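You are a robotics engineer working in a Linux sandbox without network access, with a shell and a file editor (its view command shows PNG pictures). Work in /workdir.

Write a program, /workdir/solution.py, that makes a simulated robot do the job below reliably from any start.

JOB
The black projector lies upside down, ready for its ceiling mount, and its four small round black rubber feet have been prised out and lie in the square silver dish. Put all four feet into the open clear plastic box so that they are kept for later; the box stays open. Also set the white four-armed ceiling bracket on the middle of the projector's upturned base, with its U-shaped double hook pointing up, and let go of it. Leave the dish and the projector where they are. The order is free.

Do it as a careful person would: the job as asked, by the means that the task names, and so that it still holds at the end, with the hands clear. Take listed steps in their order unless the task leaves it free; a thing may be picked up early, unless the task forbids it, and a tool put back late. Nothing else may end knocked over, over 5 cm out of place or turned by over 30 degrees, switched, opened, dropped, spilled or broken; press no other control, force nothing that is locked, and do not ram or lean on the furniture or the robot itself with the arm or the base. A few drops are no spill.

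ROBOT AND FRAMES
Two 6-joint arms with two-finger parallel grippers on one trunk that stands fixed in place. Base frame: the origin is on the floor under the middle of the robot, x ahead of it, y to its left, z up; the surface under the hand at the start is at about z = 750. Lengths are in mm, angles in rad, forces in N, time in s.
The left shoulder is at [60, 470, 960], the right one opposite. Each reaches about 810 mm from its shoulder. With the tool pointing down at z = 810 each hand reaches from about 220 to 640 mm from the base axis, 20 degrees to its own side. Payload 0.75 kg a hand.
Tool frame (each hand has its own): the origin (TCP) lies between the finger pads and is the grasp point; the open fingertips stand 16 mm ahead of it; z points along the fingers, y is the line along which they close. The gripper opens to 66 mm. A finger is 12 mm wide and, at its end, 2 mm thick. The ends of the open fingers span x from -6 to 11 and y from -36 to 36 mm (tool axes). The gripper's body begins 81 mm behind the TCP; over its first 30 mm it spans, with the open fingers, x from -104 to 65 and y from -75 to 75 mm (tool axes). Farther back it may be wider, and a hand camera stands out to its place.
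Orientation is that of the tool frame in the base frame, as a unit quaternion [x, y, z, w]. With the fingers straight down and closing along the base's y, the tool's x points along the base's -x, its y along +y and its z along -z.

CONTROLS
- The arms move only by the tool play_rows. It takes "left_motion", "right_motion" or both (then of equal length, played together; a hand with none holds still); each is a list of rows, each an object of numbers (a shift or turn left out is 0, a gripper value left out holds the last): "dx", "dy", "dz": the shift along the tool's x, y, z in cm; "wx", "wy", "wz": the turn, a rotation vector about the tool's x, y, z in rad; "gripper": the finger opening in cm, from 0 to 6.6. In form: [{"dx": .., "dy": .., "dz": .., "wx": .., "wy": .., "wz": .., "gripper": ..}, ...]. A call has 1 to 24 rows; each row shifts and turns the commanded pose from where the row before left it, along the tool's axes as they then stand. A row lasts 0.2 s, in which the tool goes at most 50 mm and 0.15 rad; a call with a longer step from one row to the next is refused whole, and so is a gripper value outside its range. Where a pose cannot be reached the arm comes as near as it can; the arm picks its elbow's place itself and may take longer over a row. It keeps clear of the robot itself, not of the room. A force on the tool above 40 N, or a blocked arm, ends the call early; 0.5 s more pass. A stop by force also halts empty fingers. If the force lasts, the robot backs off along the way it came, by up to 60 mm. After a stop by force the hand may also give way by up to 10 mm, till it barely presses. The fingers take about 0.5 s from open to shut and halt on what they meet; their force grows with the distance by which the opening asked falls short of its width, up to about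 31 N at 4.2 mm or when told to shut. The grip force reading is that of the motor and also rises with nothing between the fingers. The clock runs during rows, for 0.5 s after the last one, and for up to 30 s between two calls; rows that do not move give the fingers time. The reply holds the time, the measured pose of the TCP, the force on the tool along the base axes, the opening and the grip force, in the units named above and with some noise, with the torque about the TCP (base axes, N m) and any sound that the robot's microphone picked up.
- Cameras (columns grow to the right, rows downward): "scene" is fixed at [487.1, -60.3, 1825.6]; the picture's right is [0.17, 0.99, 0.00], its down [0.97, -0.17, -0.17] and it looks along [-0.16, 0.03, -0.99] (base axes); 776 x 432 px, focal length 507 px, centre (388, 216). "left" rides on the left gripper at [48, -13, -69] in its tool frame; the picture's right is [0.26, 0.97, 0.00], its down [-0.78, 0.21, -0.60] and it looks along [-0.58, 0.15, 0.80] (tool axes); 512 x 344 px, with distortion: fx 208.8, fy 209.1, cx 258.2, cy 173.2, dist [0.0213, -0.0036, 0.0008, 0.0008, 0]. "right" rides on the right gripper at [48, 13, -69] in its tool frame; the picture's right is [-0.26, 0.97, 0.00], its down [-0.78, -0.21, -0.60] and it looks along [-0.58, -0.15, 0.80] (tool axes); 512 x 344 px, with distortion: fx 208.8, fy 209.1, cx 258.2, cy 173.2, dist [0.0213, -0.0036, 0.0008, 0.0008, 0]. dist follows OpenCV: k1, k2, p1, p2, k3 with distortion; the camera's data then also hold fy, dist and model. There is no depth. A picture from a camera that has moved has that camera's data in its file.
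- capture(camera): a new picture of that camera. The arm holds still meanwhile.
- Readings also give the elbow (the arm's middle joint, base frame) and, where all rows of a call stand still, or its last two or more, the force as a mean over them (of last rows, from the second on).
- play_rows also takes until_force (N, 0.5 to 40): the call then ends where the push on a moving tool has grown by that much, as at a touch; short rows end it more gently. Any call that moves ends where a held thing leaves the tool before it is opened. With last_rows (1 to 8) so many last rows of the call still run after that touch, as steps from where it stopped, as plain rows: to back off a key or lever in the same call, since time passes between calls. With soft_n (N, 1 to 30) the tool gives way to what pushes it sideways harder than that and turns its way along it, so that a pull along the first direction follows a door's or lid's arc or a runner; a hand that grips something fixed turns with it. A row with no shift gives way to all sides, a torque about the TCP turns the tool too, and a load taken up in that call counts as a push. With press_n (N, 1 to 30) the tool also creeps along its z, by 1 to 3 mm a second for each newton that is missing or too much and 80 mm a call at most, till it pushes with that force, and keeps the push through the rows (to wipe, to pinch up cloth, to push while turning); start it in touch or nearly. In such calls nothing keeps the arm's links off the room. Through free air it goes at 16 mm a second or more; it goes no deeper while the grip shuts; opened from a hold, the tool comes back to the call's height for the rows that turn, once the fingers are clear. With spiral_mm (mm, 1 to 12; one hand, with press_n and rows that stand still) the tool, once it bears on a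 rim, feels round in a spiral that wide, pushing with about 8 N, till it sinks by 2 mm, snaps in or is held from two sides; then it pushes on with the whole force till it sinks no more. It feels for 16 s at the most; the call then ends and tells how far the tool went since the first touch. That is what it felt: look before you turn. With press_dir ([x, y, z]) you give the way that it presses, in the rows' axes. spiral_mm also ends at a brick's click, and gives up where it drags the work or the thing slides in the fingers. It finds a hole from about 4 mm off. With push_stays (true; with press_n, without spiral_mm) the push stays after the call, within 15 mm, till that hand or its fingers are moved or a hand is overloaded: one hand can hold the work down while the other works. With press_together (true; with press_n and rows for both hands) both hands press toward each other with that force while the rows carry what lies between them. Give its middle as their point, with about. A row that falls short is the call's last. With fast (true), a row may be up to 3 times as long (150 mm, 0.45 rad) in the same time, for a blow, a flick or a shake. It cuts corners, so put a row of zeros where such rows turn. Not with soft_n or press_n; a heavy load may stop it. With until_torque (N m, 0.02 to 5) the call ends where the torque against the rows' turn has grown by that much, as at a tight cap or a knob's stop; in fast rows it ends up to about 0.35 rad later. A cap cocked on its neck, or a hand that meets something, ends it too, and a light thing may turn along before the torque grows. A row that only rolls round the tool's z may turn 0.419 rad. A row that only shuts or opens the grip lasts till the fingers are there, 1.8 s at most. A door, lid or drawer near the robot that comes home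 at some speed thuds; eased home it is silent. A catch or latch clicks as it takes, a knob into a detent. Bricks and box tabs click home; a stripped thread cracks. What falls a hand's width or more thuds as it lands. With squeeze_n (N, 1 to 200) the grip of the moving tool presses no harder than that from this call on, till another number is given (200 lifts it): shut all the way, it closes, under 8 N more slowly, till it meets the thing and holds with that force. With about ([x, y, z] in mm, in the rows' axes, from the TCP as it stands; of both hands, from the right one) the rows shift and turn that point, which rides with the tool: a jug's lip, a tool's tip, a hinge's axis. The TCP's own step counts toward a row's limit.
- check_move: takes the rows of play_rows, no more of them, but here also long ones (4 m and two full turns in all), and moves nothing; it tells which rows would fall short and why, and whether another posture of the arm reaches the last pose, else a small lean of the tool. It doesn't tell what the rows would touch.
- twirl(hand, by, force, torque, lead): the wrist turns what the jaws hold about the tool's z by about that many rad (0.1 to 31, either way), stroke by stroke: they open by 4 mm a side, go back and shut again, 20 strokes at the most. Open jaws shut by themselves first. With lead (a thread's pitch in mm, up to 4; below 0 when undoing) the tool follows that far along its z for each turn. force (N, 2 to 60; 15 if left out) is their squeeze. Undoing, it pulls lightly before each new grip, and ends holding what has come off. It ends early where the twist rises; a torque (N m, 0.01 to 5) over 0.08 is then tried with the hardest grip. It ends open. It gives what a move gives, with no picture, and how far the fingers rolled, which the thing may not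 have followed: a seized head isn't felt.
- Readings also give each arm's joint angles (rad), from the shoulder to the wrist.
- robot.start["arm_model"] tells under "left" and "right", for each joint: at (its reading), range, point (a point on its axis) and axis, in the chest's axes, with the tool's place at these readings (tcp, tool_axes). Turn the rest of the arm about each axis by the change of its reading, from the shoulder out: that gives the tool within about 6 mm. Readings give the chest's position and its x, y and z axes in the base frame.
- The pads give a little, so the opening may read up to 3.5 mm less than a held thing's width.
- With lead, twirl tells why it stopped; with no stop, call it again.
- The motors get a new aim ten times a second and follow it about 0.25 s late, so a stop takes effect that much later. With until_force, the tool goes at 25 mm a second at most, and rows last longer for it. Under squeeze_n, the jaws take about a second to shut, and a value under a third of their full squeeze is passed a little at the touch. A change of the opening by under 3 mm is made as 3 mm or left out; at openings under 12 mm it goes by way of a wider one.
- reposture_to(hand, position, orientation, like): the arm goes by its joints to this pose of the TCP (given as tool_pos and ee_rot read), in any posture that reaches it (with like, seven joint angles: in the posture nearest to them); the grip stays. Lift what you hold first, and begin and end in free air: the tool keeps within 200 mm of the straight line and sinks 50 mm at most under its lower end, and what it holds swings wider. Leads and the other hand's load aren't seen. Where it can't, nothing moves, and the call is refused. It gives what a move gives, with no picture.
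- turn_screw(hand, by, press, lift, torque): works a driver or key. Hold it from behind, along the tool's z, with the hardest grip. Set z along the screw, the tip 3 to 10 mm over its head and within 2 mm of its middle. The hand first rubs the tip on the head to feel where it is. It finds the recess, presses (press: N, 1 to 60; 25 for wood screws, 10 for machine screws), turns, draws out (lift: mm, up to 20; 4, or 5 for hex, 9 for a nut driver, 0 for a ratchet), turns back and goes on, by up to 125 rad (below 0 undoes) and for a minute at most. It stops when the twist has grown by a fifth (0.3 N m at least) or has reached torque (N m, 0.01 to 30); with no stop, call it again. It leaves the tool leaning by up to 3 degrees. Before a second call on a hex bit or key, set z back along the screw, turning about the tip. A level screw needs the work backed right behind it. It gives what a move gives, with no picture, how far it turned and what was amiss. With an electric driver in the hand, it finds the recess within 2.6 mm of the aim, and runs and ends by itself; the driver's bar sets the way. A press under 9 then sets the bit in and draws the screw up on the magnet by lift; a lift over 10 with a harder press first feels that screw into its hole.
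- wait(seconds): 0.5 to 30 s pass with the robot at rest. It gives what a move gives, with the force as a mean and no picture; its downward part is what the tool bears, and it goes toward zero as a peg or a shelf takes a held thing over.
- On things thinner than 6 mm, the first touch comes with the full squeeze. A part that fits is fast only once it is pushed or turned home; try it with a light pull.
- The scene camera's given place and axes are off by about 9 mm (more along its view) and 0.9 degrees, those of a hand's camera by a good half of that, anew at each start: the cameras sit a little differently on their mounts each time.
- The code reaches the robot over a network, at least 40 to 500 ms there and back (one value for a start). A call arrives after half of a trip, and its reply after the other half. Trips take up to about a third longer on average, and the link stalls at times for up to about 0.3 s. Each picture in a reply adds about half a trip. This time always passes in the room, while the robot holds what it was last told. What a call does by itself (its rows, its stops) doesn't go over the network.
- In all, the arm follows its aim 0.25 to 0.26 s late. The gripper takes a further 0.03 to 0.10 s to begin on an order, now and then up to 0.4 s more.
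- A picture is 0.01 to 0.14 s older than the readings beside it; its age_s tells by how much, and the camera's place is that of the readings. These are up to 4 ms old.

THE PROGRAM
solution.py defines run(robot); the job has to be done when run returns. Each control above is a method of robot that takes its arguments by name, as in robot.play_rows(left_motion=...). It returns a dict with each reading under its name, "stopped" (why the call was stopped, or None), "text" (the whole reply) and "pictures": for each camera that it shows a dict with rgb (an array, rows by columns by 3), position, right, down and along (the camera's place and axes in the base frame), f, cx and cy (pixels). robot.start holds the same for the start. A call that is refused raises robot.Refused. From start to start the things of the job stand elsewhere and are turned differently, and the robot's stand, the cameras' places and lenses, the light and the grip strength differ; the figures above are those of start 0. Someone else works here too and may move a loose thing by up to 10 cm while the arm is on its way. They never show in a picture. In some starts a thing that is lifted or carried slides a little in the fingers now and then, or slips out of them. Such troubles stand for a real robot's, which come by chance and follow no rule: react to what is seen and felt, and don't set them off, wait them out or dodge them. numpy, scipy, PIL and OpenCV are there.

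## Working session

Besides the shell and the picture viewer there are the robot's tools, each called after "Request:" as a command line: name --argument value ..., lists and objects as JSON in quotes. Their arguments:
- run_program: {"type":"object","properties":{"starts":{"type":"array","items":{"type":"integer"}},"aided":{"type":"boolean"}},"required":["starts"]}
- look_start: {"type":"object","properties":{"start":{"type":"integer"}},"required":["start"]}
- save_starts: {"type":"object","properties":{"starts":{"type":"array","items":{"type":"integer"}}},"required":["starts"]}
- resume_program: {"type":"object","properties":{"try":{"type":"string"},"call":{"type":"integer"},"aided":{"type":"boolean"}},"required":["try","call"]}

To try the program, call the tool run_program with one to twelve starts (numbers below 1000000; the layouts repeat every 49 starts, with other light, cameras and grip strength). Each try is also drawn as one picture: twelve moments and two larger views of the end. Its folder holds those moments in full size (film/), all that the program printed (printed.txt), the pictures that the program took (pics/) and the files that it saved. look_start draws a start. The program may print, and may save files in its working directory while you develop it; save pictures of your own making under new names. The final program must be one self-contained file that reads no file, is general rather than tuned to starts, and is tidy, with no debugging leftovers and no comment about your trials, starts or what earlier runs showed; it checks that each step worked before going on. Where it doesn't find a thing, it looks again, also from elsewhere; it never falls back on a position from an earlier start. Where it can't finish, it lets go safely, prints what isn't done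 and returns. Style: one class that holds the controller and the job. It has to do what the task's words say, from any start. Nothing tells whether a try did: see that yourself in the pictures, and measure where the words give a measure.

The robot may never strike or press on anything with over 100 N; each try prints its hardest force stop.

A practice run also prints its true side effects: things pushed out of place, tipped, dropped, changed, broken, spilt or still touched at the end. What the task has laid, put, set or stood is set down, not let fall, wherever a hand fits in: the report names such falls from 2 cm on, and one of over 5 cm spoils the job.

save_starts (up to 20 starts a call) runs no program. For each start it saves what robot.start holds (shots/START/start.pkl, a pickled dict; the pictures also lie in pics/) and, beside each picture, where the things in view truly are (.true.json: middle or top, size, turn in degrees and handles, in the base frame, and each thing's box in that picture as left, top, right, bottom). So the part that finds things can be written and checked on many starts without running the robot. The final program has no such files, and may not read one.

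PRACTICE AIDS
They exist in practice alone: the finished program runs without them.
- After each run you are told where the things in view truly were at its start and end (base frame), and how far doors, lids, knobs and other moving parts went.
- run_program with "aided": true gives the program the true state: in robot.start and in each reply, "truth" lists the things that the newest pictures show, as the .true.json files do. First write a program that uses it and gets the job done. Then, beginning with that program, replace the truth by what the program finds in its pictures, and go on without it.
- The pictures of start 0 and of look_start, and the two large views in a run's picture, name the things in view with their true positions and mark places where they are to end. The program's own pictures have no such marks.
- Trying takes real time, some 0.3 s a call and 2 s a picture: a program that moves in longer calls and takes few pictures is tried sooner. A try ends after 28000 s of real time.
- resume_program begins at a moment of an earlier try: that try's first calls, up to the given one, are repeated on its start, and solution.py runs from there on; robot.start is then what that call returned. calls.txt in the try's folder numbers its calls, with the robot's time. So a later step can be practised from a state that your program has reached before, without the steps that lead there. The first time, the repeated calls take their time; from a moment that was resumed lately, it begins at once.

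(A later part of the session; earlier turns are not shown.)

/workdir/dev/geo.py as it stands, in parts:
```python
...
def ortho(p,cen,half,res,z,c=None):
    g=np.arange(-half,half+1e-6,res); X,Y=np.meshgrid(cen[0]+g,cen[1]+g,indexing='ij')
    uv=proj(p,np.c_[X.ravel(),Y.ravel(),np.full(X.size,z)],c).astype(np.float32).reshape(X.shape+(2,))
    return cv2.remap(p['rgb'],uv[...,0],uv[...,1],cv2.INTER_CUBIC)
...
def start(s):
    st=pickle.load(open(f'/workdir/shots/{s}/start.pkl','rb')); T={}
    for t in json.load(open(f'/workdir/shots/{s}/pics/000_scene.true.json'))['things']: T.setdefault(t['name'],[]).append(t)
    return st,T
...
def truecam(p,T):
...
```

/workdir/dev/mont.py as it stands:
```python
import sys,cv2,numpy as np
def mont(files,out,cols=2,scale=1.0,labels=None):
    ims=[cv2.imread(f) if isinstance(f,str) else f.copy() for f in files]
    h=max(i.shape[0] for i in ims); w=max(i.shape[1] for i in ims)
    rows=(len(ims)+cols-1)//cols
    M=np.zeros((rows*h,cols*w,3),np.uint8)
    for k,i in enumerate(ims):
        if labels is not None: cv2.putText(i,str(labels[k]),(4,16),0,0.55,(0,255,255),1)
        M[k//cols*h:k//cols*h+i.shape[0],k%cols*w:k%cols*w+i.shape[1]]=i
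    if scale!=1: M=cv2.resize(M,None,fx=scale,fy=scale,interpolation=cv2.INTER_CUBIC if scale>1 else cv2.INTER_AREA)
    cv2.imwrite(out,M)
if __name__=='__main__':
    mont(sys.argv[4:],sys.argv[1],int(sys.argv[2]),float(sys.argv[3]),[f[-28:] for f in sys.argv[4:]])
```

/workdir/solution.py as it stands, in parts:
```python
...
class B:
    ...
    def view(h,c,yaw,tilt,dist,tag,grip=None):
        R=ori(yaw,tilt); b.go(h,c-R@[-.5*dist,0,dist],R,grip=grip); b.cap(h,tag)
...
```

```bash
cd /workdir && ls dev runs && cat dev/fingfit.py && cat solution.py
```

```text
dev:
base.py
fingfit.py
geo.py
mont.py
tab.py

runs:
003_start11
004_start0
005_start0
005_start3
006_start0
007_start1
007_start10
007_start25
007_start27
007_start3
007_start9
import sys; sys.path.insert(0,'/workdir/dev')
from geo import *
from mont import mont
from scipy.ndimage import map_coordinates as mc
def nominal(h):
    s=1 if h=='right' else -1
    return cam(dict(position=[48,13*s,-69],right=[-.256*s,.9667,0],down=[-.776,-.2056*s,-.596],along=[-.5765,-.1527*s,.8027]))
def model(m,w,h):
    zt,xc,a,sb,sf,xo,so,sy,e,se=m; X=[];T=[]
    for s in(-1,1):
        for d in np.linspace(2,45,16):
            X.append([xc-a-sb*d,s*(w/2+e+se*d),zt-d]); T.append([-sb*s,0,-s])
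        for d in np.linspace(14,45,12):
            X.append([xc+xo+so*d,s*(w/2+e+1+sy*d),zt-d]); T.append([-s*so,-sy,s])
        for d in (1.5,3): X.append([xc+a+sb*d,s*(w/2+e),zt-d]); T.append([-sb*s,0,s])
        for x in np.linspace(-.6,.6,5): X.append([xc+a*x,s*(w/2+e),zt]); T.append([-s,0,0])
    return np.array(X),np.array(T,float)
def normals(p,X,T,c):
    u=proj(p,X,c); t=proj(p,X+.2*T,c)-u; n=-np.c_[t[:,1],-t[:,0]]; return u,n/np.linalg.norm(n,axis=1)[:,None]
m=np.array([14,0,5,.206,.2,5,.2,.4,0,0]); M=len(m)
D=[]
for j,s in enumerate((1,3,9,10,25,27)):
    for tag,h,r,l in pickle.load(open(f'/workdir/runs/007_start{s}/log.pkl','rb')):
        if tag in('fing','dish'): D.append((h,r['pictures'][h],l[h+'_grip_width'],2*j+(h=='right')))
NK=12
for s in range(35):
    if s in(1,3,9,10,25,27): continue
    st,T=start(s); D.append(('right',st['pictures']['right'],st['right_grip_width'],NK)); NK+=1
G=[cv2.GaussianBlur(p['rgb'].max(2)*1.,(0,0),.7) for h,p,w,k in D]
smp=lambda g,u:mc(g,[u[...,1],u[...,0]],order=1,mode='nearest')
xs=np.zeros((NK,6)); g=np.arange(-14,14.1,1); O=np.array(np.meshgrid(g,g,g)).reshape(3,-1).T; SC=np.zeros((NK,len(O)))
for i,(h,p,w,k) in enumerate(D):
    if w<40: continue
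    c0=nominal(h); X,T=model(m,w,h); u,n=normals(p,X,T,c0)
    U=proj(p,X[None]-O[:,None],c0).reshape(len(O),-1,2); wt=np.where(np.abs(X[:,1])>w/2+3,0,1)
    SC[k]+=np.clip(smp(G[i],U+2.5*n)-smp(G[i],U-2.5*n),-20,40)@wt
xs[:,:3]=O[SC.argmax(1)]
pr=np.array([3.5,3.5,3.5,.006,.006,.006])
for win in(20,8,5,3,3,3):
    obs=[]
    for i,(h,p,w,k) in enumerate(D):
        X,T=model(m,w,h); u,n=normals(p,X,T,pert(nominal(h),xs[k])); s=np.arange(-win,win+.01,.1)
        f=lambda d:smp(G[i],u[:,None]+n[:,None]*(s[None,:,None]+d)); g=f(1)-f(-1); ok=(g.max(1)>20)&(u>3).all(1)&(u<[508,340]).all(1)
        if w<40: ok&=~((np.sign(X[:,1])==(1 if h=='right' else -1))&(X[:,0]<4))
        obs.append((u+n*s[g.argmax(1)][:,None],n*ok[:,None]))
    def res(i,m,x): h,p,w,k=D[i]; return ((proj(p,model(m,w,h)[0],pert(nominal(h),x))-obs[i][0])*obs[i][1]).sum(1)
    for it in range(6):
        H=np.zeros((M+6*NK,)*2); b=np.zeros(M+6*NK); H[M:,M:]+=np.diag(np.tile(1/pr**2,NK)); b[M:]-=(xs/pr**2).ravel(); H[:M,:M]+=np.eye(M)*1e-3; rr=[]
        if win==20: H[M:,M:]*=1e6; H[[0,1,2,3,8,9],[0,1,2,3,8,9]]+=1e12
        for i,(h,p,w,k) in enumerate(D):
            r=res(i,m,xs[k]); J=np.array([res(i,m+1e-4*e,xs[k])-r for e in np.eye(M)]+[res(i,m,xs[k]+1e-4*e)-r for e in np.eye(6)]).T/1e-4
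            W=1/(1+(r/(win/6))**2); ix=np.r_[0:M,M+6*k:M+6+6*k]; H[np.ix_(ix,ix)]+=J.T@(J*W[:,None]); b[ix]-=J.T@(W*r); rr.append(np.median(np.abs(r[r!=0])))
        d=np.linalg.solve(H,b); m=m+d[:M]; xs+=d[M:].reshape(NK,6)
    print(win,np.round(m,3).tolist(),np.median(rr),np.max(rr))
print(xs[:,:3].std(0),np.degrees(xs[:,3:].std(0)),np.abs(xs[:,:3]).max(0),xs.mean(0)*[1,1,1,57,57,57]); print(xs[:13]*[1,1,1,57,57,57])
ims=[]
for i in(0,1,2,3,13,24):
    h,p,w,k=D[i]; im=cv2.resize((255*(p['rgb'][80:250,130:390,::-1]/255)**.6).astype(np.uint8),None,fx=2,fy=2,interpolation=cv2.INTER_CUBIC)
    for u in proj(p,model(m,w,h)[0],pert(nominal(h),xs[k])): cv2.circle(im,tuple(np.round((u-[130,80])*2+.5).astype(int)),1,(0,255,0),-1)
    ims.append(im)
mont(ims,'/tmp/m.png',3)
import numpy as np, pickle, cv2
from scipy.spatial.transform import Rotation as Rot
DOWN=np.diag([-1.,1.,-1.])
def ori(yaw=0,tilt=0):
    return Rot.from_euler('z',yaw,degrees=True).as_matrix()@Rot.from_euler('y',-tilt,degrees=True).as_matrix()@DOWN
class B:
    def __init__(s,robot):
        s.r=robot; s.last=robot.start; s.log=[]
        s.cmd={h:s.pose(h) for h in('left','right')}
    def pose(s,h): return np.array(s.last[h+'_tool_pos'],float),Rot.from_quat(s.last[h+'_ee_rot']).as_matrix()
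    def rows(s,h,p,R,n=None,grip=None,step=40):
        p0,R0=s.cmd[h]; p=np.array(p,float)
        w=Rot.from_matrix(R0.T@R).as_rotvec()
        n=n or max(1,int(np.ceil(max(np.linalg.norm(p-p0)/step,np.linalg.norm(w)/0.13))))
        out=[]
        for k in range(n):
            Rk=R0@Rot.from_rotvec(w*k/n).as_matrix(); d=Rk.T@(p-p0)/n/10
            row=dict(dx=d[0],dy=d[1],dz=d[2],wx=w[0]/n,wy=w[1]/n,wz=w[2]/n)
            if grip is not None: row['gripper']=grip/10
            out.append({a:float(b) for a,b in row.items()})
        return out
    def go(s,h,p=None,R=None,grip=None,still=0,step=40,**kw):
        p=s.cmd[h][0] if p is None else np.array(p,float); R=s.cmd[h][1] if R is None else R
        rows=s.rows(h,p,R,grip=grip,step=step)+[{'dx':0.}]*still
        for i in range(0,len(rows),24):
            s.last=s.r.play_rows(**{h+'_motion':rows[i:i+24]},**kw)
        s.cmd[h]=(p,R); s.show(h)
    def show(s,h):
        p,R=s.cmd[h]; q,Q=s.pose(h); L=s.last
        print(h,'t',L['t'],'cmd',np.round(p,1),'err',np.round(q-p,1),np.round(np.degrees(Rot.from_matrix(Q@R.T).as_rotvec()),1),'F',L[h+'_ft_force'],'g',L[h+'_grip_width'],L[h+'_gripper_force'],L['stopped'],list(L.get('pictures',{})))
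    def cap(s,c,tag=''):
        r=s.r.capture(camera=c); s.log.append((tag,c,r,dict(s.last,pictures=None))); return r
    def save(s): pickle.dump(s.log,open('log.pkl','wb'))
def run(robot):
    b=B(robot); b.show=lambda h:[print(k,b.cmd[h][0]) for k in b.last if 'reach' in k]
    T={}
    for t in robot.start['truth']: T.setdefault(t['name'],[]).append(t)
    br,di,pr,bx=[np.array(T[n][0]['centre']) for n in('ceiling bracket','screw dish','projector','food box')]
    def view(h,c,yaw,tilt,dist,tag,grip=None):
        R=ori(yaw,tilt); b.go(h,c-R@[-.5*dist,0,dist],R,grip=grip); b.cap(h,tag)
    try:
        b.go('left',[250,600,1080],ori(20)); b.go('right',[250,-600,1080],ori(-20)); b.cap('scene','park')
        h='right'
        b.go(h,[420,-420,950],ori(10,-10))
        for g in(66,44,24,12): b.go(h,grip=g); b.cap(h,'fing')
        view(h,bx,30,0,90,'box',10); view(h,bx,-40,0,75,'box')
        b.go(h,di+[0,-40,140])
        view(h,di,55,0,110,'dish',66); view(h,di,-10,0,100,'dish'); view(h,di,120,0,100,'dish')
        view(h,br,20,10,110,'br');view(h,br,68,10,110,'br');view(h,br,68,40,120,'br');view(h,br,30,45,130,'br'); view(h,br,68,25,90,'br')
        b.go(h,[400,-300,1050],ori(30)); b.go('right',[250,-600,1080],ori(-20))
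        h='left'
        view(h,pr+[0,0,56],-30,0,200,'pr'); view(h,pr+[0,0,56],-50,30,130,'pr')
        b.go(h,[380,60,1000],ori(-50,-10))
        for g in(12,24,44,66): b.go(h,grip=g); b.cap(h,'fing')
        view(h,di,-60,0,170,'dish'); view(h,di,-110,0,170,'dish')
        view(h,br,-50,20,220,'br'); view(h,br,-70,25,220,'br'); view(h,br,-50,35,250,'br')
    finally: b.save()
```

View /workdir/start0/pics/000_scene.png

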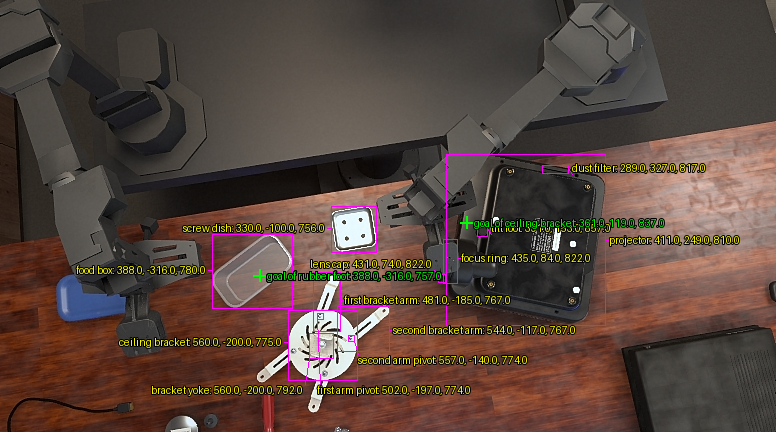

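```bash
cd /workdir && cat dev/mont.py; ls runs/007_start3/pics | head -80 | tr '\n' ' '; python3 dev/mont.py /tmp/m.png 4 0.9 $(ls runs/007_start3/pics/*_right.png | tail -n 12)
python3 - <<'E'
import pickle
st=pickle.load(open('shots/0/start.pkl','rb'))
print(st['arm_model'])
print([k for k in st])
L=pickle.load(open('runs/007_start3/log.pkl','rb'))
for t in L[0][2]['truth']: print(t)
E
```

```text
import sys,cv2,numpy as np
def mont(files,out,cols=2,scale=1.0,labels=None):
    ims=[cv2.imread(f) if isinstance(f,str) else f.copy() for f in files]
    h=max(i.shape[0] for i in ims); w=max(i.shape[1] for i in ims)
    rows=(len(ims)+cols-1)//cols
    M=np.zeros((rows*h,cols*w,3),np.uint8)
    for k,i in enumerate(ims):
        if labels is not None: cv2.putText(i,str(labels[k]),(4,16),0,0.55,(0,255,255),1)
        M[k//cols*h:k//cols*h+i.shape[0],k%cols*w:k%cols*w+i.shape[1]]=i
    if scale!=1: M=cv2.resize(M,None,fx=scale,fy=scale,interpolation=cv2.INTER_CUBIC if scale>1 else cv2.INTER_AREA)
    cv2.imwrite(out,M)
if __name__=='__main__':
    mont(sys.argv[4:],sys.argv[1],int(sys.argv[2]),float(sys.argv[3]),[f[-28:] for f in sys.argv[4:]])
000_left.json 000_left.png 000_right.json 000_right.png 000_scene.json 000_scene.png 004_scene.json 004_scene.png 007_right.json 007_right.png 009_right.json 009_right.png 012_right.json 012_right.png 014_right.json 014_right.png 016_right.json 016_right.png 019_right.json 019_right.png 023_right.json 023_right.png 025_right.json 025_right.png 028_right.json 028_right.png 030_right.json 030_right.png 033_right.json 033_right.png 035_right.json 035_right.png 037_right.json 037_right.png 040_right.json 040_right.png 045_left.json 045_left.png 047_left.json 047_left.png 051_left.json 051_left.png 053_left.json 053_left.png 056_left.json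 056_left.png 058_left.json 058_left.png 060_left.json 060_left.png 063_left.json 063_left.png 065_left.json 065_left.png 067_left.json 067_left.png 070_left.json 070_left.png {'left': {'at': [0.98506, 0.6826, 0.0, 0.75835, 0.00017, 1.71548, 0.98332], 'range': [[-3.05433, 3.05433], [-1.81514, 1.22173], [0.0, 0.0], [0.03491, 3.10669], [-3.05433, 3.05433], [-1.8326, 2.19911], [-3.05433, 3.05433]], 'point': [[60.0, 470.0, -48.1], [60.0, 470.0, 0.0], [60.0, 470.0, 0.0], [190.2, 273.8, 195.2], [299.8, 108.6, 221.1], [354.6, 25.9, 234.1], [353.7, 27.2, 129.4]], 'axis': [[0.0, 0.0, -1.0], [0.8333, 0.5528, 0.0], [0.0, 0.0, 0.0], [0.8333, 0.5528, 0.0], [-0.5482, 0.8263, -0.1295], [0.8333, 0.5528, -0.0002], [0.0083, -0.0122, 0.9999]], 'slides': [False, False, False, False, False, False, False], 'tcp': [353.0, 28.4, 34.4], 'tool_axes': [[-1.0, 0.0009, 0.0075], [0.001, 0.9999, 0.0122], [-0.0075, 0.0122, -0.9999]]}, 'right': {'at': [0.29985, -0.03962, 0.0, 1.51913, 0.00017, 1.67168, 0.29636], 'range': [[-3.05433, 3.05433], [-1.81514, 1.22173], [0.0, 0.0], [0.03491, 3.10669], [-3.05433, 3.05433], [-1.8326, 2.19911], [-3.05433, 3.05433]], 'point': [[60.0, -470.0, -48.0], [60.0, -470.0, 0.0], [60.0, -470.0, 0.0], [105.5, -455.9, 302.1], [295.8, -397.1, 320.4], [390.9, -367.7, 329.5], [390.0, -368.0, 224.8]], 'axis': [[0.0, 0.0, 1.0], [-0.2953, 0.9554, 0.0], [0.0, 0.0, 0.0], [-0.2953, 0.9554, 0.0], [0.9514, 0.2941, 0.0912], [-0.2953, 0.9554, 0.0001], [-0.0091, -0.0027, -1.0]], 'slides': [False, False, False, False, False, False, False], 'tcp': [389.2, -368.2, 129.8], 'tool_axes': [[-1.0, -0.0026, 0.0083], [-0.0026, 1.0, -0.0026], [-0.0083, -0.0027, -1.0]]}}
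['stopped', 'text', 't', 'left_tool_pos', 'left_ee_rot', 'left_ft_force', 'left_wrist_torque', 'left_grip_width', 'left_gripper_force', 'left_joint angles', 'left_elbow', 'right_tool_pos', 'right_ee_rot', 'right_ft_force', 'right_wrist_torque', 'right_grip_width', 'right_gripper_force', 'right_joint angles', 'right_elbow', 'chest position', 'chest axes', 'pictures', 'arm_model']
{'name': 'rubber foot', 'centre': [312.0, 18.0, 756.0], 'size': [10.0, 10.0, 5.0], 'yaw': -90.0, 'tilt': 0, 'foot_top_z': [754.0, 759.0]}
{'name': 'food box', 'centre': [358.0, -150.0, 780.0], 'size': [162.0, 90.0, 61.0], 'yaw': 170.0, 'tilt': 0, 'foot_top_z': [750.0, 811.0]}
{'name': 'rubber foot', 'centre': [312.0, -18.0, 756.0], 'size': [10.0, 10.0, 5.0], 'yaw': -90.0, 'tilt': 0, 'foot_top_z': [754.0, 759.0]}
{'name': 'rubber foot', 'centre': [348.0, 18.0, 756.0], 'size': [10.0, 10.0, 5.0], 'yaw': -90.0, 'tilt': 0, 'foot_top_z': [754.0, 759.0]}
{'name': 'rubber foot', 'centre': [348.0, -18.0, 756.0], 'size': [10.0, 10.0, 5.0], 'yaw': -90.0, 'tilt': 0, 'foot_top_z': [754.0, 759.0]}
{'name': 'ceiling bracket', 'centre': [560.0, -100.0, 775.0], 'size': [141.0, 141.0, 3.0], 'yaw': -90.0, 'tilt': 0, 'foot_top_z': [774.0, 776.0]}
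{'name': 'projector', 'centre': [400.0, 356.0, 810.0], 'size': [320.0, 281.0, 120.0], 'yaw': -56.0, 'tilt': 0, 'foot_top_z': [750.0, 870.0]}
{'name': 'screw dish', 'centre': [330.0, 0.0, 756.0], 'size': [90.0, 90.0, 12.0], 'yaw': -90.0, 'tilt': 0, 'foot_top_z': [750.0, 762.0]}
{'name': 'dust filter', 'centre': [345.0, 491.0, 817.0], 'size': [7.0, 51.0, 74.0], 'yaw': -56.0, 'tilt': 0, 'foot_top_z': [780.0, 855.0], 'handles': [[345.0, 491.0, 852.0]]}
{'name': 'lid', 'centre': [380.0, -550.0, 763.0], 'size': [170.0, 98.0, 17.0], 'yaw': -90.0, 'tilt': 3, 'foot_top_z': [750.0, 777.0]}
{'name': 'tilt foot', 'centre': [329.0, 290.0, 857.0], 'size': [18.0, 18.0, 18.0], 'yaw': -56.0, 'tilt': 0, 'foot_top_z': [848.0, 866.0]}
```

View /tmp/m.png

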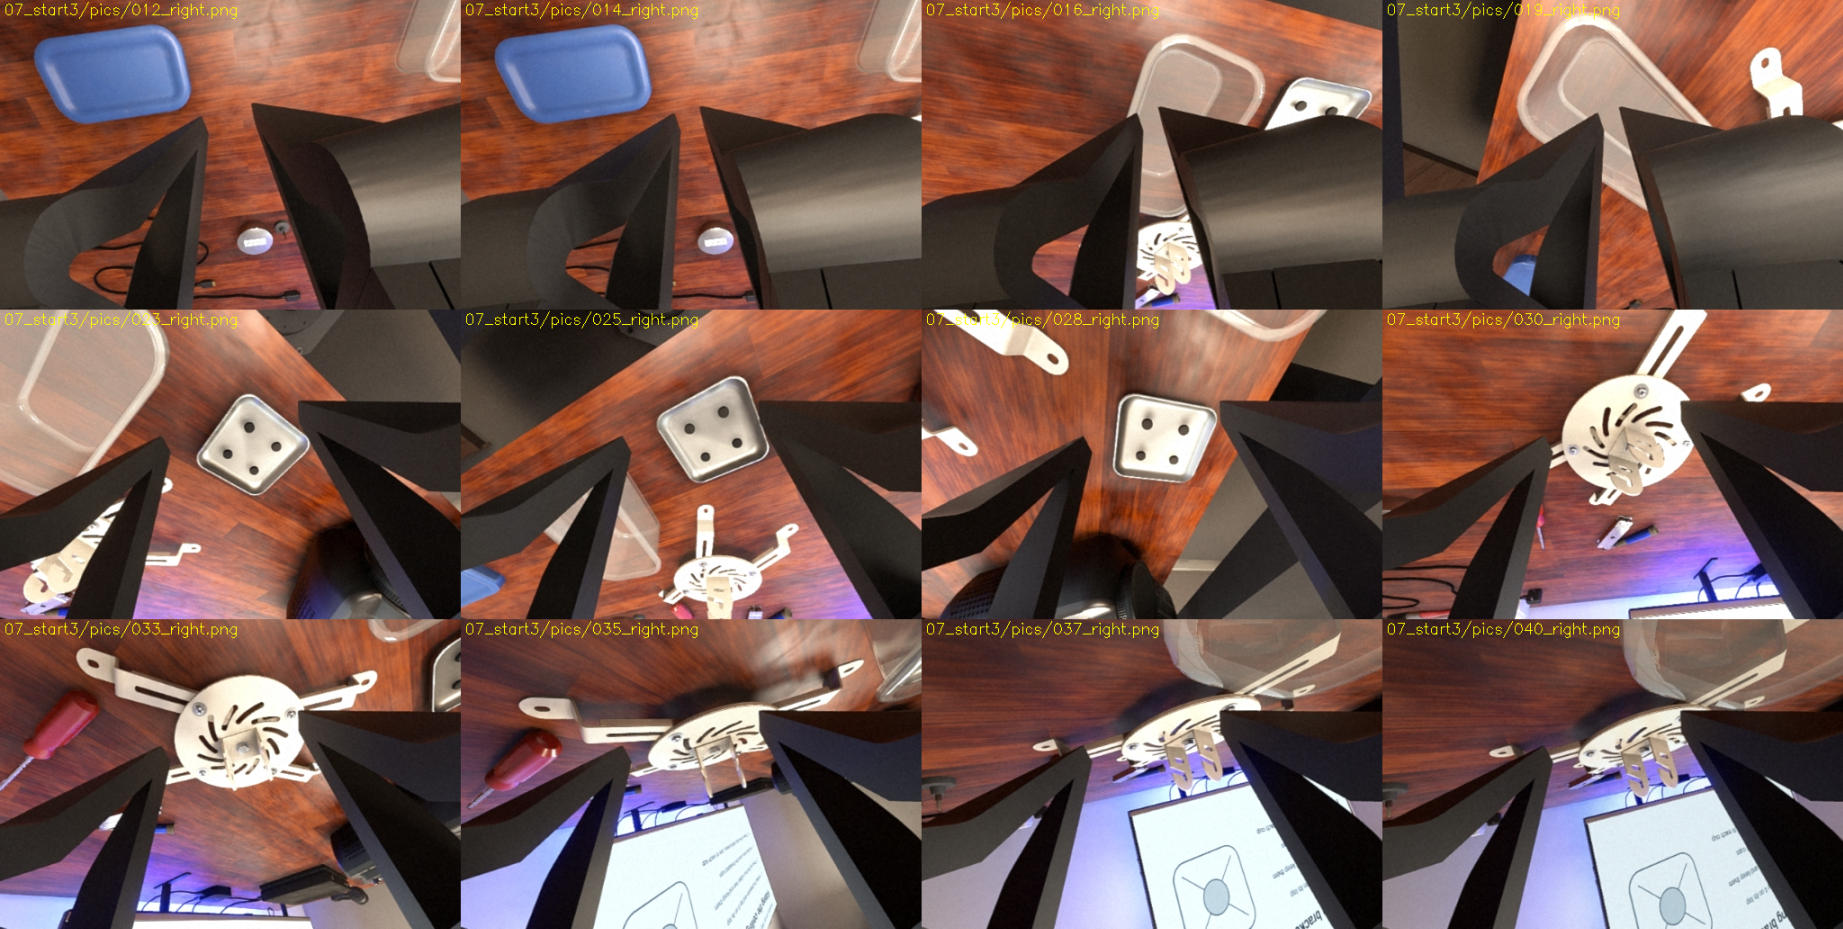

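```bash
cd /workdir && python3 - <<'E'
import cv2,sys,glob
sys.path.insert(0,'dev')
from mont import mont
ims=[cv2.imread(f)[::-1,::-1].copy() for f in ['runs/007_start3/pics/037_right.png','runs/007_start3/pics/035_right.png']]
mont(ims,'/tmp/m.png',2,1.6)
E
python3 dev/mont.py /tmp/m2.png 4 0.9 $(ls runs/007_start3/pics/*_left.png | sed -n '2,3p;9,12p') $(ls runs/007_start9/pics/*_left.png | sed -n '2,3p')
```

```text
(no output)
```

View /tmp/m.png

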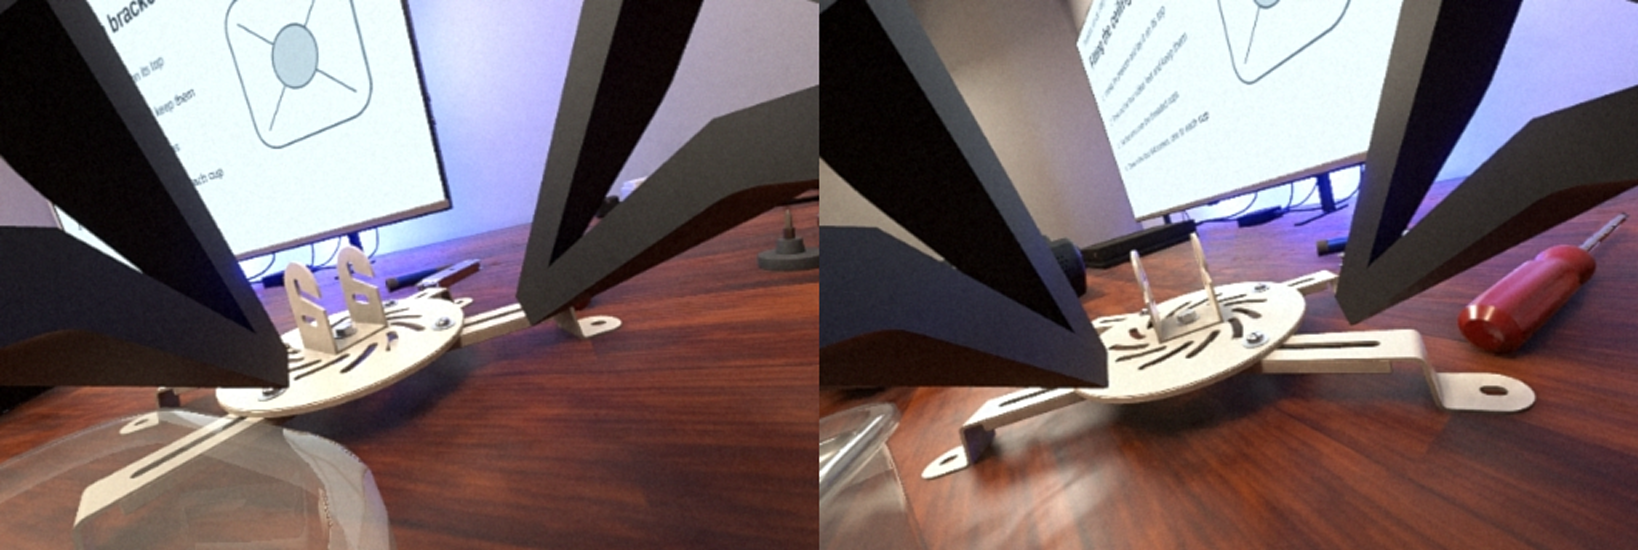

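View /tmp/m2.png

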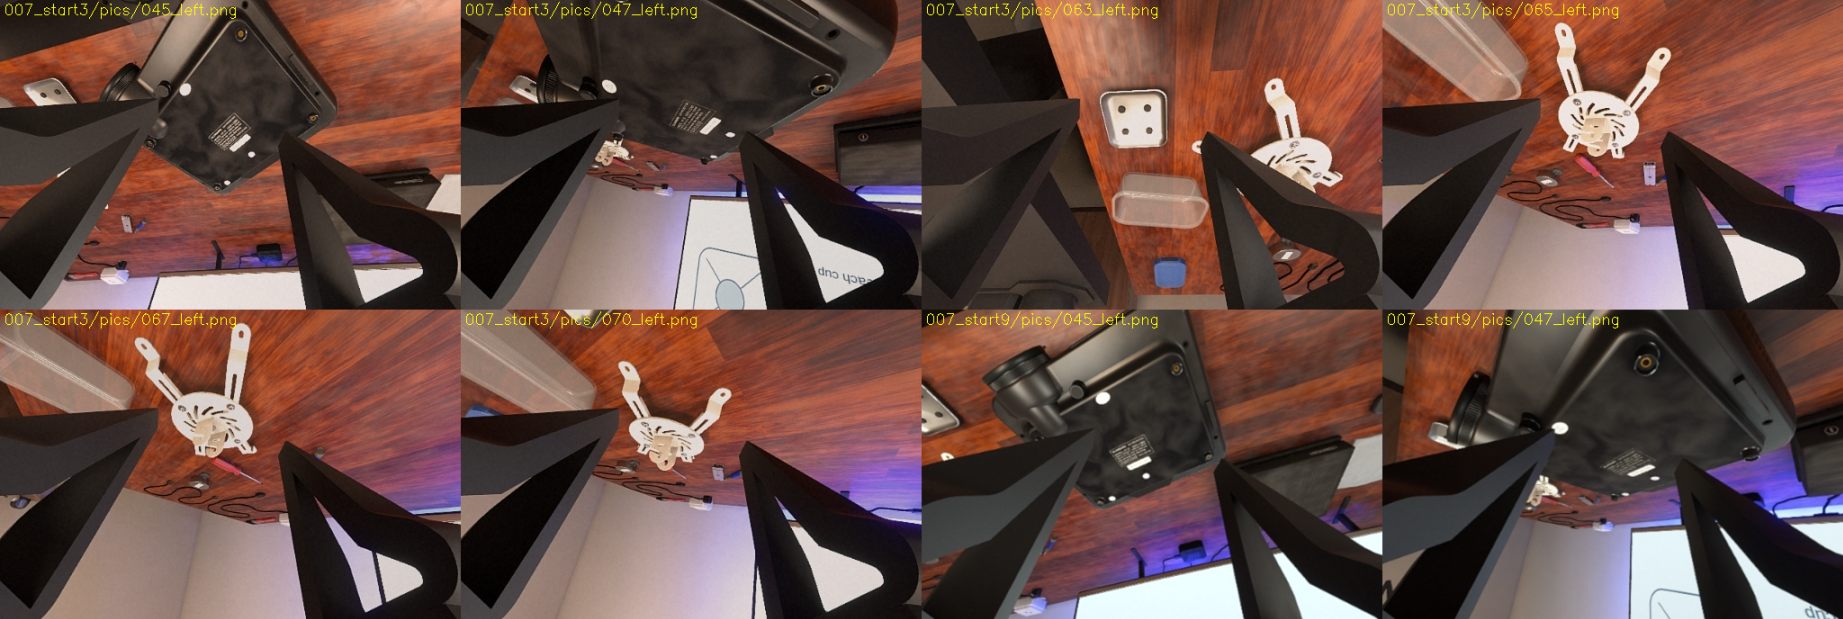

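```bash
cd /workdir && df -h . | tail -1 && python3 - <<'E'
import sys; sys.path.insert(0,'dev')
from geo import *; from mont import mont
ims=[]
for s in (1,9,10,25):
    L=pickle.load(open(f'runs/007_start{s}/log.pkl','rb')); p=L[0][2]['pictures']['scene']
    o=ortho(p,[450,50],700,3,750)[100:360].astype(np.float32)
    R,G,B=o.transpose(2,0,1)
    w=(R>1.3*G)&(R>80); w=cv2.erode(w.astype(np.uint8),np.ones((9,9)))>0
    hp=o-cv2.GaussianBlur(o,(0,0),2); v=np.linalg.svd(hp[w],full_matrices=False)[2][0]; print(s,v/v[0],np.median(o[w],0))
    g=lambda a:np.repeat(np.clip(a,0,255).astype(np.uint8)[...,None],3,2)
    ims+=[o[...,::-1].astype(np.uint8),g((G-.45*R)*2+30),g((R-G)*2.5),g((R-G)/(R+10)*400)]
mont(ims,'/tmp/m.png',4)
E
```

```text
/dev/vda        252G  1.7G   80G   3% /
1 [1.   0.71 0.54] [124.  66.  51.]
9 [1.   0.71 0.54] [130.  68.  49.]
10 [1.   0.6  0.38] [137.  72.  54.]
25 [1.   0.7  0.52] [136.  73.  54.]
```

View /tmp/m.png

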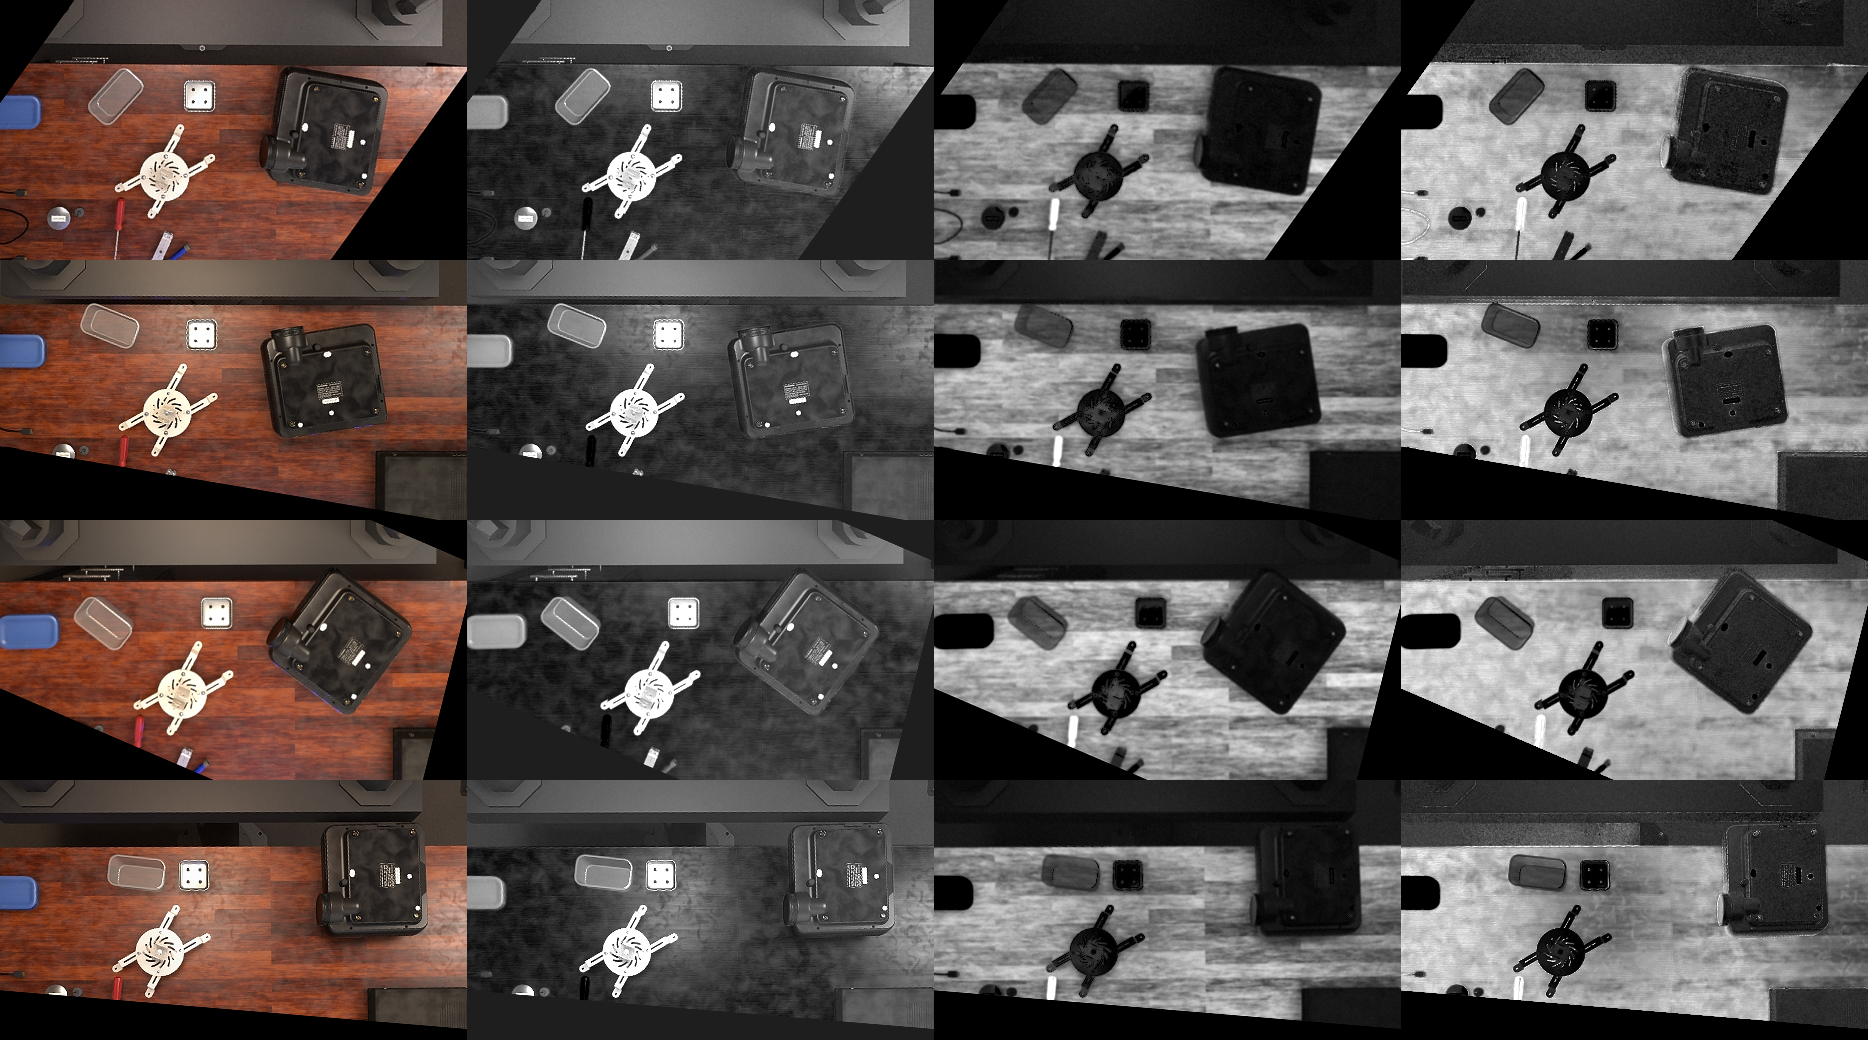

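```bash
cd /workdir && cat > dev/see.py <<'E'
from types import SimpleNamespace

import cv2
import numpy as np
from scipy.ndimage import map_coordinates
from scipy.spatial.transform import Rotation

TABLE = 750.0
SIDE = {"left": 1, "right": -1}
ARM_ROOTS = np.array([[42.6, 39.5], [45.5, -40.0], [-42.6, -39.5], [-45.5, 40.0]])
ARM_HOLES = np.array([[113.7, 59.6], [130.0, -63.6], [-125.0, -65.4], [-130.3, 61.1]])


def frame(position=(0, 0, 0), turn=(0, 0, 0)):
    pose = np.eye(4)
    pose[:3, :3] = Rotation.from_rotvec(turn).as_matrix()
    pose[:3, 3] = position
    return pose


def level(x, y, z, yaw):
    return frame((x, y, z), (0, 0, np.radians(yaw)))


def apply(pose, points):
    return np.asarray(points, float) @ pose[:3, :3].T + pose[:3, 3]


def yaw_of(pose):
    return np.degrees(np.arctan2(pose[1, 0] - pose[0, 1], pose[0, 0] + pose[1, 1]))


def unit(v):
    return v / (np.linalg.norm(v, axis=-1, keepdims=True) + 1e-9)


class See:
    @staticmethod
    def outline(length, width, radius, pose, wall=0.0, spacing=5.0, sign=1):
        """Edge points of a rounded rectangle: place, outward normal and the depth of the wall below."""
        angles = np.linspace(0, np.pi / 2, 12) + np.pi / 2 * np.arange(4)[:, None]
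        corners = np.array([[1, 1], [-1, 1], [-1, -1], [1, -1]]) * [length / 2 - radius, width / 2 - radius]
        normals = np.stack([np.cos(angles), np.sin(angles)], -1)
        ring = np.concatenate([corners[:, None] + radius * normals, normals], -1).reshape(-1, 4)
        ring = np.vstack([ring, ring[:1]])
        along = np.r_[0, np.cumsum(np.linalg.norm(np.diff(ring[:, :2], axis=0), axis=1))]
        at = np.linspace(0, along[-1], int(along[-1] / spacing), endpoint=False)
        x, y, nx, ny = (np.interp(at, along, column) for column in ring.T)
        return np.c_[apply(pose, np.c_[x, y, 0 * x]), sign * np.c_[nx, ny, 0 * x] @ pose[:3, :3].T, wall + 0 * x]

    def build_models(self):
        outline = self.outline
        disc = outline(141, 141, 70.5, level(0, 0, 26, 0), 2)
        arms = []
        for root, hole in zip(ARM_ROOTS, ARM_HOLES):
            way = unit(hole - root)
            tip = level(*hole, 0, np.degrees(np.arctan2(way[1], way[0])))
            pad = outline(64, 22, 11, tip @ level(-20, 0, 2, 0), 2, 4)
            bar = outline(120, 23, 1, tip @ level(-60, 0, 22, 0), 9)
            arms += [pad[(pad[:, :2] - hole) @ way > -16],
                     bar[((bar[:, :2] - hole) @ way < -30) & (np.hypot(*bar[:, :2].T) > 76)]]
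            disc = disc[np.linalg.norm(disc[:, :2] - root - 12 * way, axis=1) > 17]
        stickers = [outline(l, w, r, level(x, y, 116, 0), spacing=2.5) for x, y, l, w, r in
                    ((5, 83, 13, 13, 6.5), (92.5, 102, 13, 13, 6.5), (3, 50.5, 45, 13, 3), (-7, -73.5, 22, 15, 7.5))]
        body = outline(304, 276, 30, level(5, 0, 88, 0), 80, 10)
        body = body[(body[:, 1] > -120) | (np.abs(body[:, 0] - 82) > 55)]
        return {
            "dish": SimpleNamespace(edges=outline(90, 90, 13, level(0, 0, 11.5, 0), spacing=4), top=11.5, turn=90, grey=150),
            "box": SimpleNamespace(edges=outline(162, 90, 24, level(0, 0, 60, 0)), top=60, turn=180, grey=100),
            "bracket": SimpleNamespace(edges=np.vstack([disc] + arms), top=24, turn=360, grey=0),
            "projector": SimpleNamespace(edges=np.vstack([body] + stickers), top=116, turn=360, grey=150)}

    @staticmethod
    def view_of(picture):
        u, _, v = np.linalg.svd(np.array([picture["right"], picture["down"], picture["along"]]).T)
        pose = frame(picture["position"])
        pose[:3, :3] = u @ v
        rgb = cv2.GaussianBlur(np.asarray(picture["rgb"], np.float32), (0, 0), 0.6)
        red, green, blue = rgb.transpose(2, 0, 1)
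        lens = np.array([[picture["f"], 0, picture["cx"]], [0, picture.get("fy", picture["f"]), picture["cy"]], [0, 0, 1.0]])
        hidden = cv2.dilate(np.uint8(blue > 1.3 * red + 25), np.ones((9, 9)))
        return SimpleNamespace(pose=pose, rgb=rgb, lens=lens, dist=np.array(picture.get("dist", np.zeros(5)), float),
                               pale=green - 0.45 * red, redness=(red - green) / (red + 20), open=1 - hidden)

    @staticmethod
    def project(view, points):
        local = (np.asarray(points, float) - view.pose[:3, 3]) @ view.pose[:3, :3]
        depth = np.maximum(local[..., 2], 1.0)
        x, y = local[..., 0] / depth, local[..., 1] / depth
        k1, k2, p1, p2 = view.dist[:4]
        r = np.minimum(x * x + y * y, 4)
        gain = 1 + k1 * r + k2 * r * r + np.clip(2 * p1 * y + 2 * p2 * x, -0.1, 0.1)
        return np.stack([x * gain + p2 * r, y * gain + p1 * r], -1) * view.lens.diagonal()[:2] + view.lens[:2, 2]

    @staticmethod
    def sample(image, pixels, mode="nearest"):
        return map_coordinates(image, [pixels[..., 1], pixels[..., 0]], np.float32, order=1, mode=mode)

    def overhead(self, view, image, centre, half, step):
        """The image laid onto the level plane through centre, and where it is seen; rows run along x."""
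        ticks = step * np.arange(-half, half + 1)
        x, y = np.meshgrid(ticks, ticks, indexing="ij")
        pixels = self.project(view, np.stack([x, y, 0 * x], -1) + centre)
        return self.sample(image, pixels), self.sample(view.open, pixels, "constant") > 0.99

    @staticmethod
    def silhouette(view, model, pose):
        """The model's edge points as this camera sees them: a wall that faces it shows its lower edge."""
        points, normals = model.edges[:, :3].copy(), model.edges[:, 3:6]
        eye = apply(np.linalg.inv(pose), view.pose[:3, 3])
        points[:, 2] -= model.edges[:, 6] * (((eye - points) * normals).sum(1) > 0)
        return points, normals

    def search(self, view, name, guess, reach, swing=180, step=3.0):
        """The level pose within reach of the guess at which the model's edges agree best with the picture."""
        model = self.models[name]
        centre = guess[:3, 3] + [0, 0, model.top]
        eye = view.pose[:3, 3]
        size, span = int(1.4 * np.hypot(*model.edges[:, :2].T).max() / step), int(reach / step)
        image, seen = self.overhead(view, view.pale - model.grey * view.redness, centre, size + span, step)
        slope = np.stack(np.gradient(cv2.GaussianBlur(image, (0, 0), 1.0)), -1)
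        slope *= (cv2.erode(np.uint8(seen), np.ones((3, 3))) / np.sqrt((slope ** 2).sum(-1) + 25))[..., None]
        best = (-np.inf, guess)
        swing = min(swing, model.turn / 2)
        for yaw in yaw_of(guess) + np.arange(-swing, swing + 1, 5):
            pose = level(*guess[:3, 3], yaw)
            points, normals = self.silhouette(view, model, pose)
            rays = apply(pose, points) - eye
            flat = eye + rays * (centre[2] - eye[2]) / rays[:, 2:] - centre
            cells = np.clip(np.round(flat[:, :2] / step).astype(int) + size, 0, 2 * size)
            template = np.zeros((2 * size + 1, 2 * size + 1, 2), np.float32)
            np.add.at(template, tuple(cells.T), -normals @ pose[:2, :3].T)
            _, score, _, (j, i) = cv2.minMaxLoc(cv2.matchTemplate(slope, template, cv2.TM_CCORR))
            if score > best[0]:
                best = (score, frame((step * (i - span), step * (j - span), 0)) @ pose)
        self.score = best[0] / len(model.edges)
        return best[1]

    def fit_edges(self, view, image, points, tangents, pose, spread, windows):
        """Moves a set of edges onto the picture's; gives the pose, and which points are seen and which match."""
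        def pixels_at(change):
            return self.project(view, apply(pose @ frame(change[:3], change[3:]), points))

        change = np.zeros(6)
        stiffness = 1 / np.r_[spread[:3], np.radians(spread[3:])] ** 2
        for window in windows:
            pixels = pixels_at(change)
            ahead = self.project(view, apply(pose @ frame(change[:3], change[3:]), points + 0.2 * tangents))
            across = unit(ahead - pixels)[:, ::-1] * [-1, 1]
            offsets = np.arange(-window - 1, window + 1.01, 0.2)
            line = pixels[:, None] + offsets[:, None] * across[:, None]
            values = self.sample(image, line)
            clear = self.sample(view.open, line, "constant") > 0.99
            drop, offsets = (values[:, :-10] - values[:, 10:]) * clear[:, :-10] * clear[:, 10:], offsets[5:-5]
            found = offsets[(drop * (1 - 0.4 * (offsets / window) ** 2)).argmax(1)]
            seen = clear[:, clear.shape[1] // 2]
            strong = drop.max(1) > 7
            goal = pixels + found[:, None] * across
            for _ in range(3):
                now = pixels_at(change)
                miss = ((goal - now) * across).sum(1)
                slope = np.stack([((pixels_at(change + 1e-4 * e) - now) * across).sum(1) * 1e4 for e in np.eye(6)], 1)
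                weight = strong / (miss ** 2 + (window / 3) ** 2) / 4
                change += np.linalg.solve(slope.T * weight @ slope + np.diag(stiffness),
                                          slope.T @ (weight * miss) - stiffness * change)
        self.dbg = (pixels_at(change), goal, across, miss, np.linalg.inv(slope.T * weight @ slope + np.diag(stiffness)))
        return pose @ frame(change[:3], change[3:]), seen, seen & strong & (np.abs(miss) < 0.6 * window)

    def fit(self, view, name, pose, spread, windows):
        model = self.models[name]
        points, normals = self.silhouette(view, model, pose)
        return self.fit_edges(view, view.pale - model.grey * view.redness, points, np.cross([0, 0, 1], normals), pose, spread, windows)
E
cat > dev/t_scene.py <<'E'
import sys,time; sys.path.insert(0,'/workdir/dev')
from geo import *; from mont import mont
from see import *
S=See(); S.models=S.build_models()
N={'dish':'screw dish','box':'food box','bracket':'ceiling bracket','projector':'projector'}
ims=[]
for s in (1,3,9,10,25,27):
    L=pickle.load(open(f'/workdir/runs/007_start{s}/log.pkl','rb')); p=L[0][2]['pictures']['scene']; st,T=start(s)
    c,_=truecam(st['pictures']['scene'],T)
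    v=S.view_of(p); v.pose[:3,3]=c[0]; v.pose[:3,:3]=c[1]
    im=cv2.resize(p['rgb'][...,::-1],None,fx=2,fy=2,interpolation=cv2.INTER_CUBIC); o=f'{s} '; U=[]
    for n in N:
        t0=time.time(); P=S.search(v,n,level(450,0,TABLE,0),600,step=4); sc=S.score; P=S.search(v,n,P,60); sc2=S.score
        P,seen,ok=S.fit(v,n,P,[10,10,.1,.01,.01,5],(4,3,2,2)); t=T[N[n]][0]; tu=S.models[n].turn
        o+=f"| {n} {np.round(P[:2,3]-t['centre'][:2],1)} {(yaw_of(P)-t['yaw']+tu/2)%tu-tu/2:.1f} sc {sc:.2f} {sc2:.2f} q {ok.mean():.2f} "
        for u,k in zip(S.dbg[0],ok): cv2.circle(im,tuple(np.round(u*2+.5).astype(int)),1,(0,255,0) if k else (255,0,255),-1); U.append(u*2)
    U=np.array(U); a=np.maximum(U.min(0)-15,0).astype(int); b=(U.max(0)+15).astype(int); ims.append(im[a[1]:b[1],a[0]:b[0]])
    print(o,round(time.time()-t0,1))
mont(ims,'/tmp/m.png',2)
E
export OMP_NUM_THREADS=1; python3 dev/t_scene.py
```

```text
1 | dish [0.1 1.8] -0.3 sc 0.97 0.97 q 1.00 | box [0.4 0. ] -0.1 sc 0.96 0.94 q 1.00 | bracket [1.9 2. ] 44.3 sc 0.97 0.98 q 0.99 | projector [-2.7  3.1] -0.8 sc 0.86 0.86 q 0.78  0.8
3 | dish [-1.2 -0.7] 0.3 sc 0.93 0.89 q 0.94 | box [-0.7 -0.9] 0.7 sc 0.95 0.96 q 1.00 | bracket [-0.5 -0.6] 44.3 sc 0.95 0.96 q 1.00 | projector [-2.2  1.4] -0.5 sc 0.86 0.70 q 0.83  0.8
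9 | dish [-1.4 -0.4] 0.4 sc 0.94 0.91 q 0.93 | box [-0.6 -1.7] -0.6 sc 0.96 0.96 q 1.00 | bracket [-0.1 -0.7] 44.3 sc 0.98 0.98 q 1.00 | projector [-0.7  0.2] -0.4 sc 0.94 0.76 q 0.83  0.9
10 | dish [1.7 0.6] -0.2 sc 0.98 0.97 q 1.00 | box [ 1.5 -0.4] -0.3 sc 0.97 0.97 q 1.00 | bracket [2.6 1. ] 44.2 sc 0.97 0.98 q 0.99 | projector [-0.2  1.5] 0.2 sc 0.81 0.80 q 0.80  0.8
25 | dish [-1.3 -1.1] 0.1 sc 0.95 0.93 q 1.00 | box [-1.1 -1.4] 0.3 sc 0.94 0.95 q 1.00 | bracket [-0.8 -1.5] 44.2 sc 0.96 0.97 q 1.00 | projector [-1.8 -2.4] -0.3 sc 0.69 0.67 q 0.80  0.7
27 | dish [-1.5 -0.8] 0.2 sc 0.94 0.90 q 0.96 | box [-1.2 -1.4] 0.7 sc 0.93 0.94 q 1.00 | bracket [-0.8 -0.7] 44.3 sc 0.97 0.97 q 1.00 | projector [-0.2 -1.1] -0.4 sc 0.90 0.70 q 0.76  0.8
```

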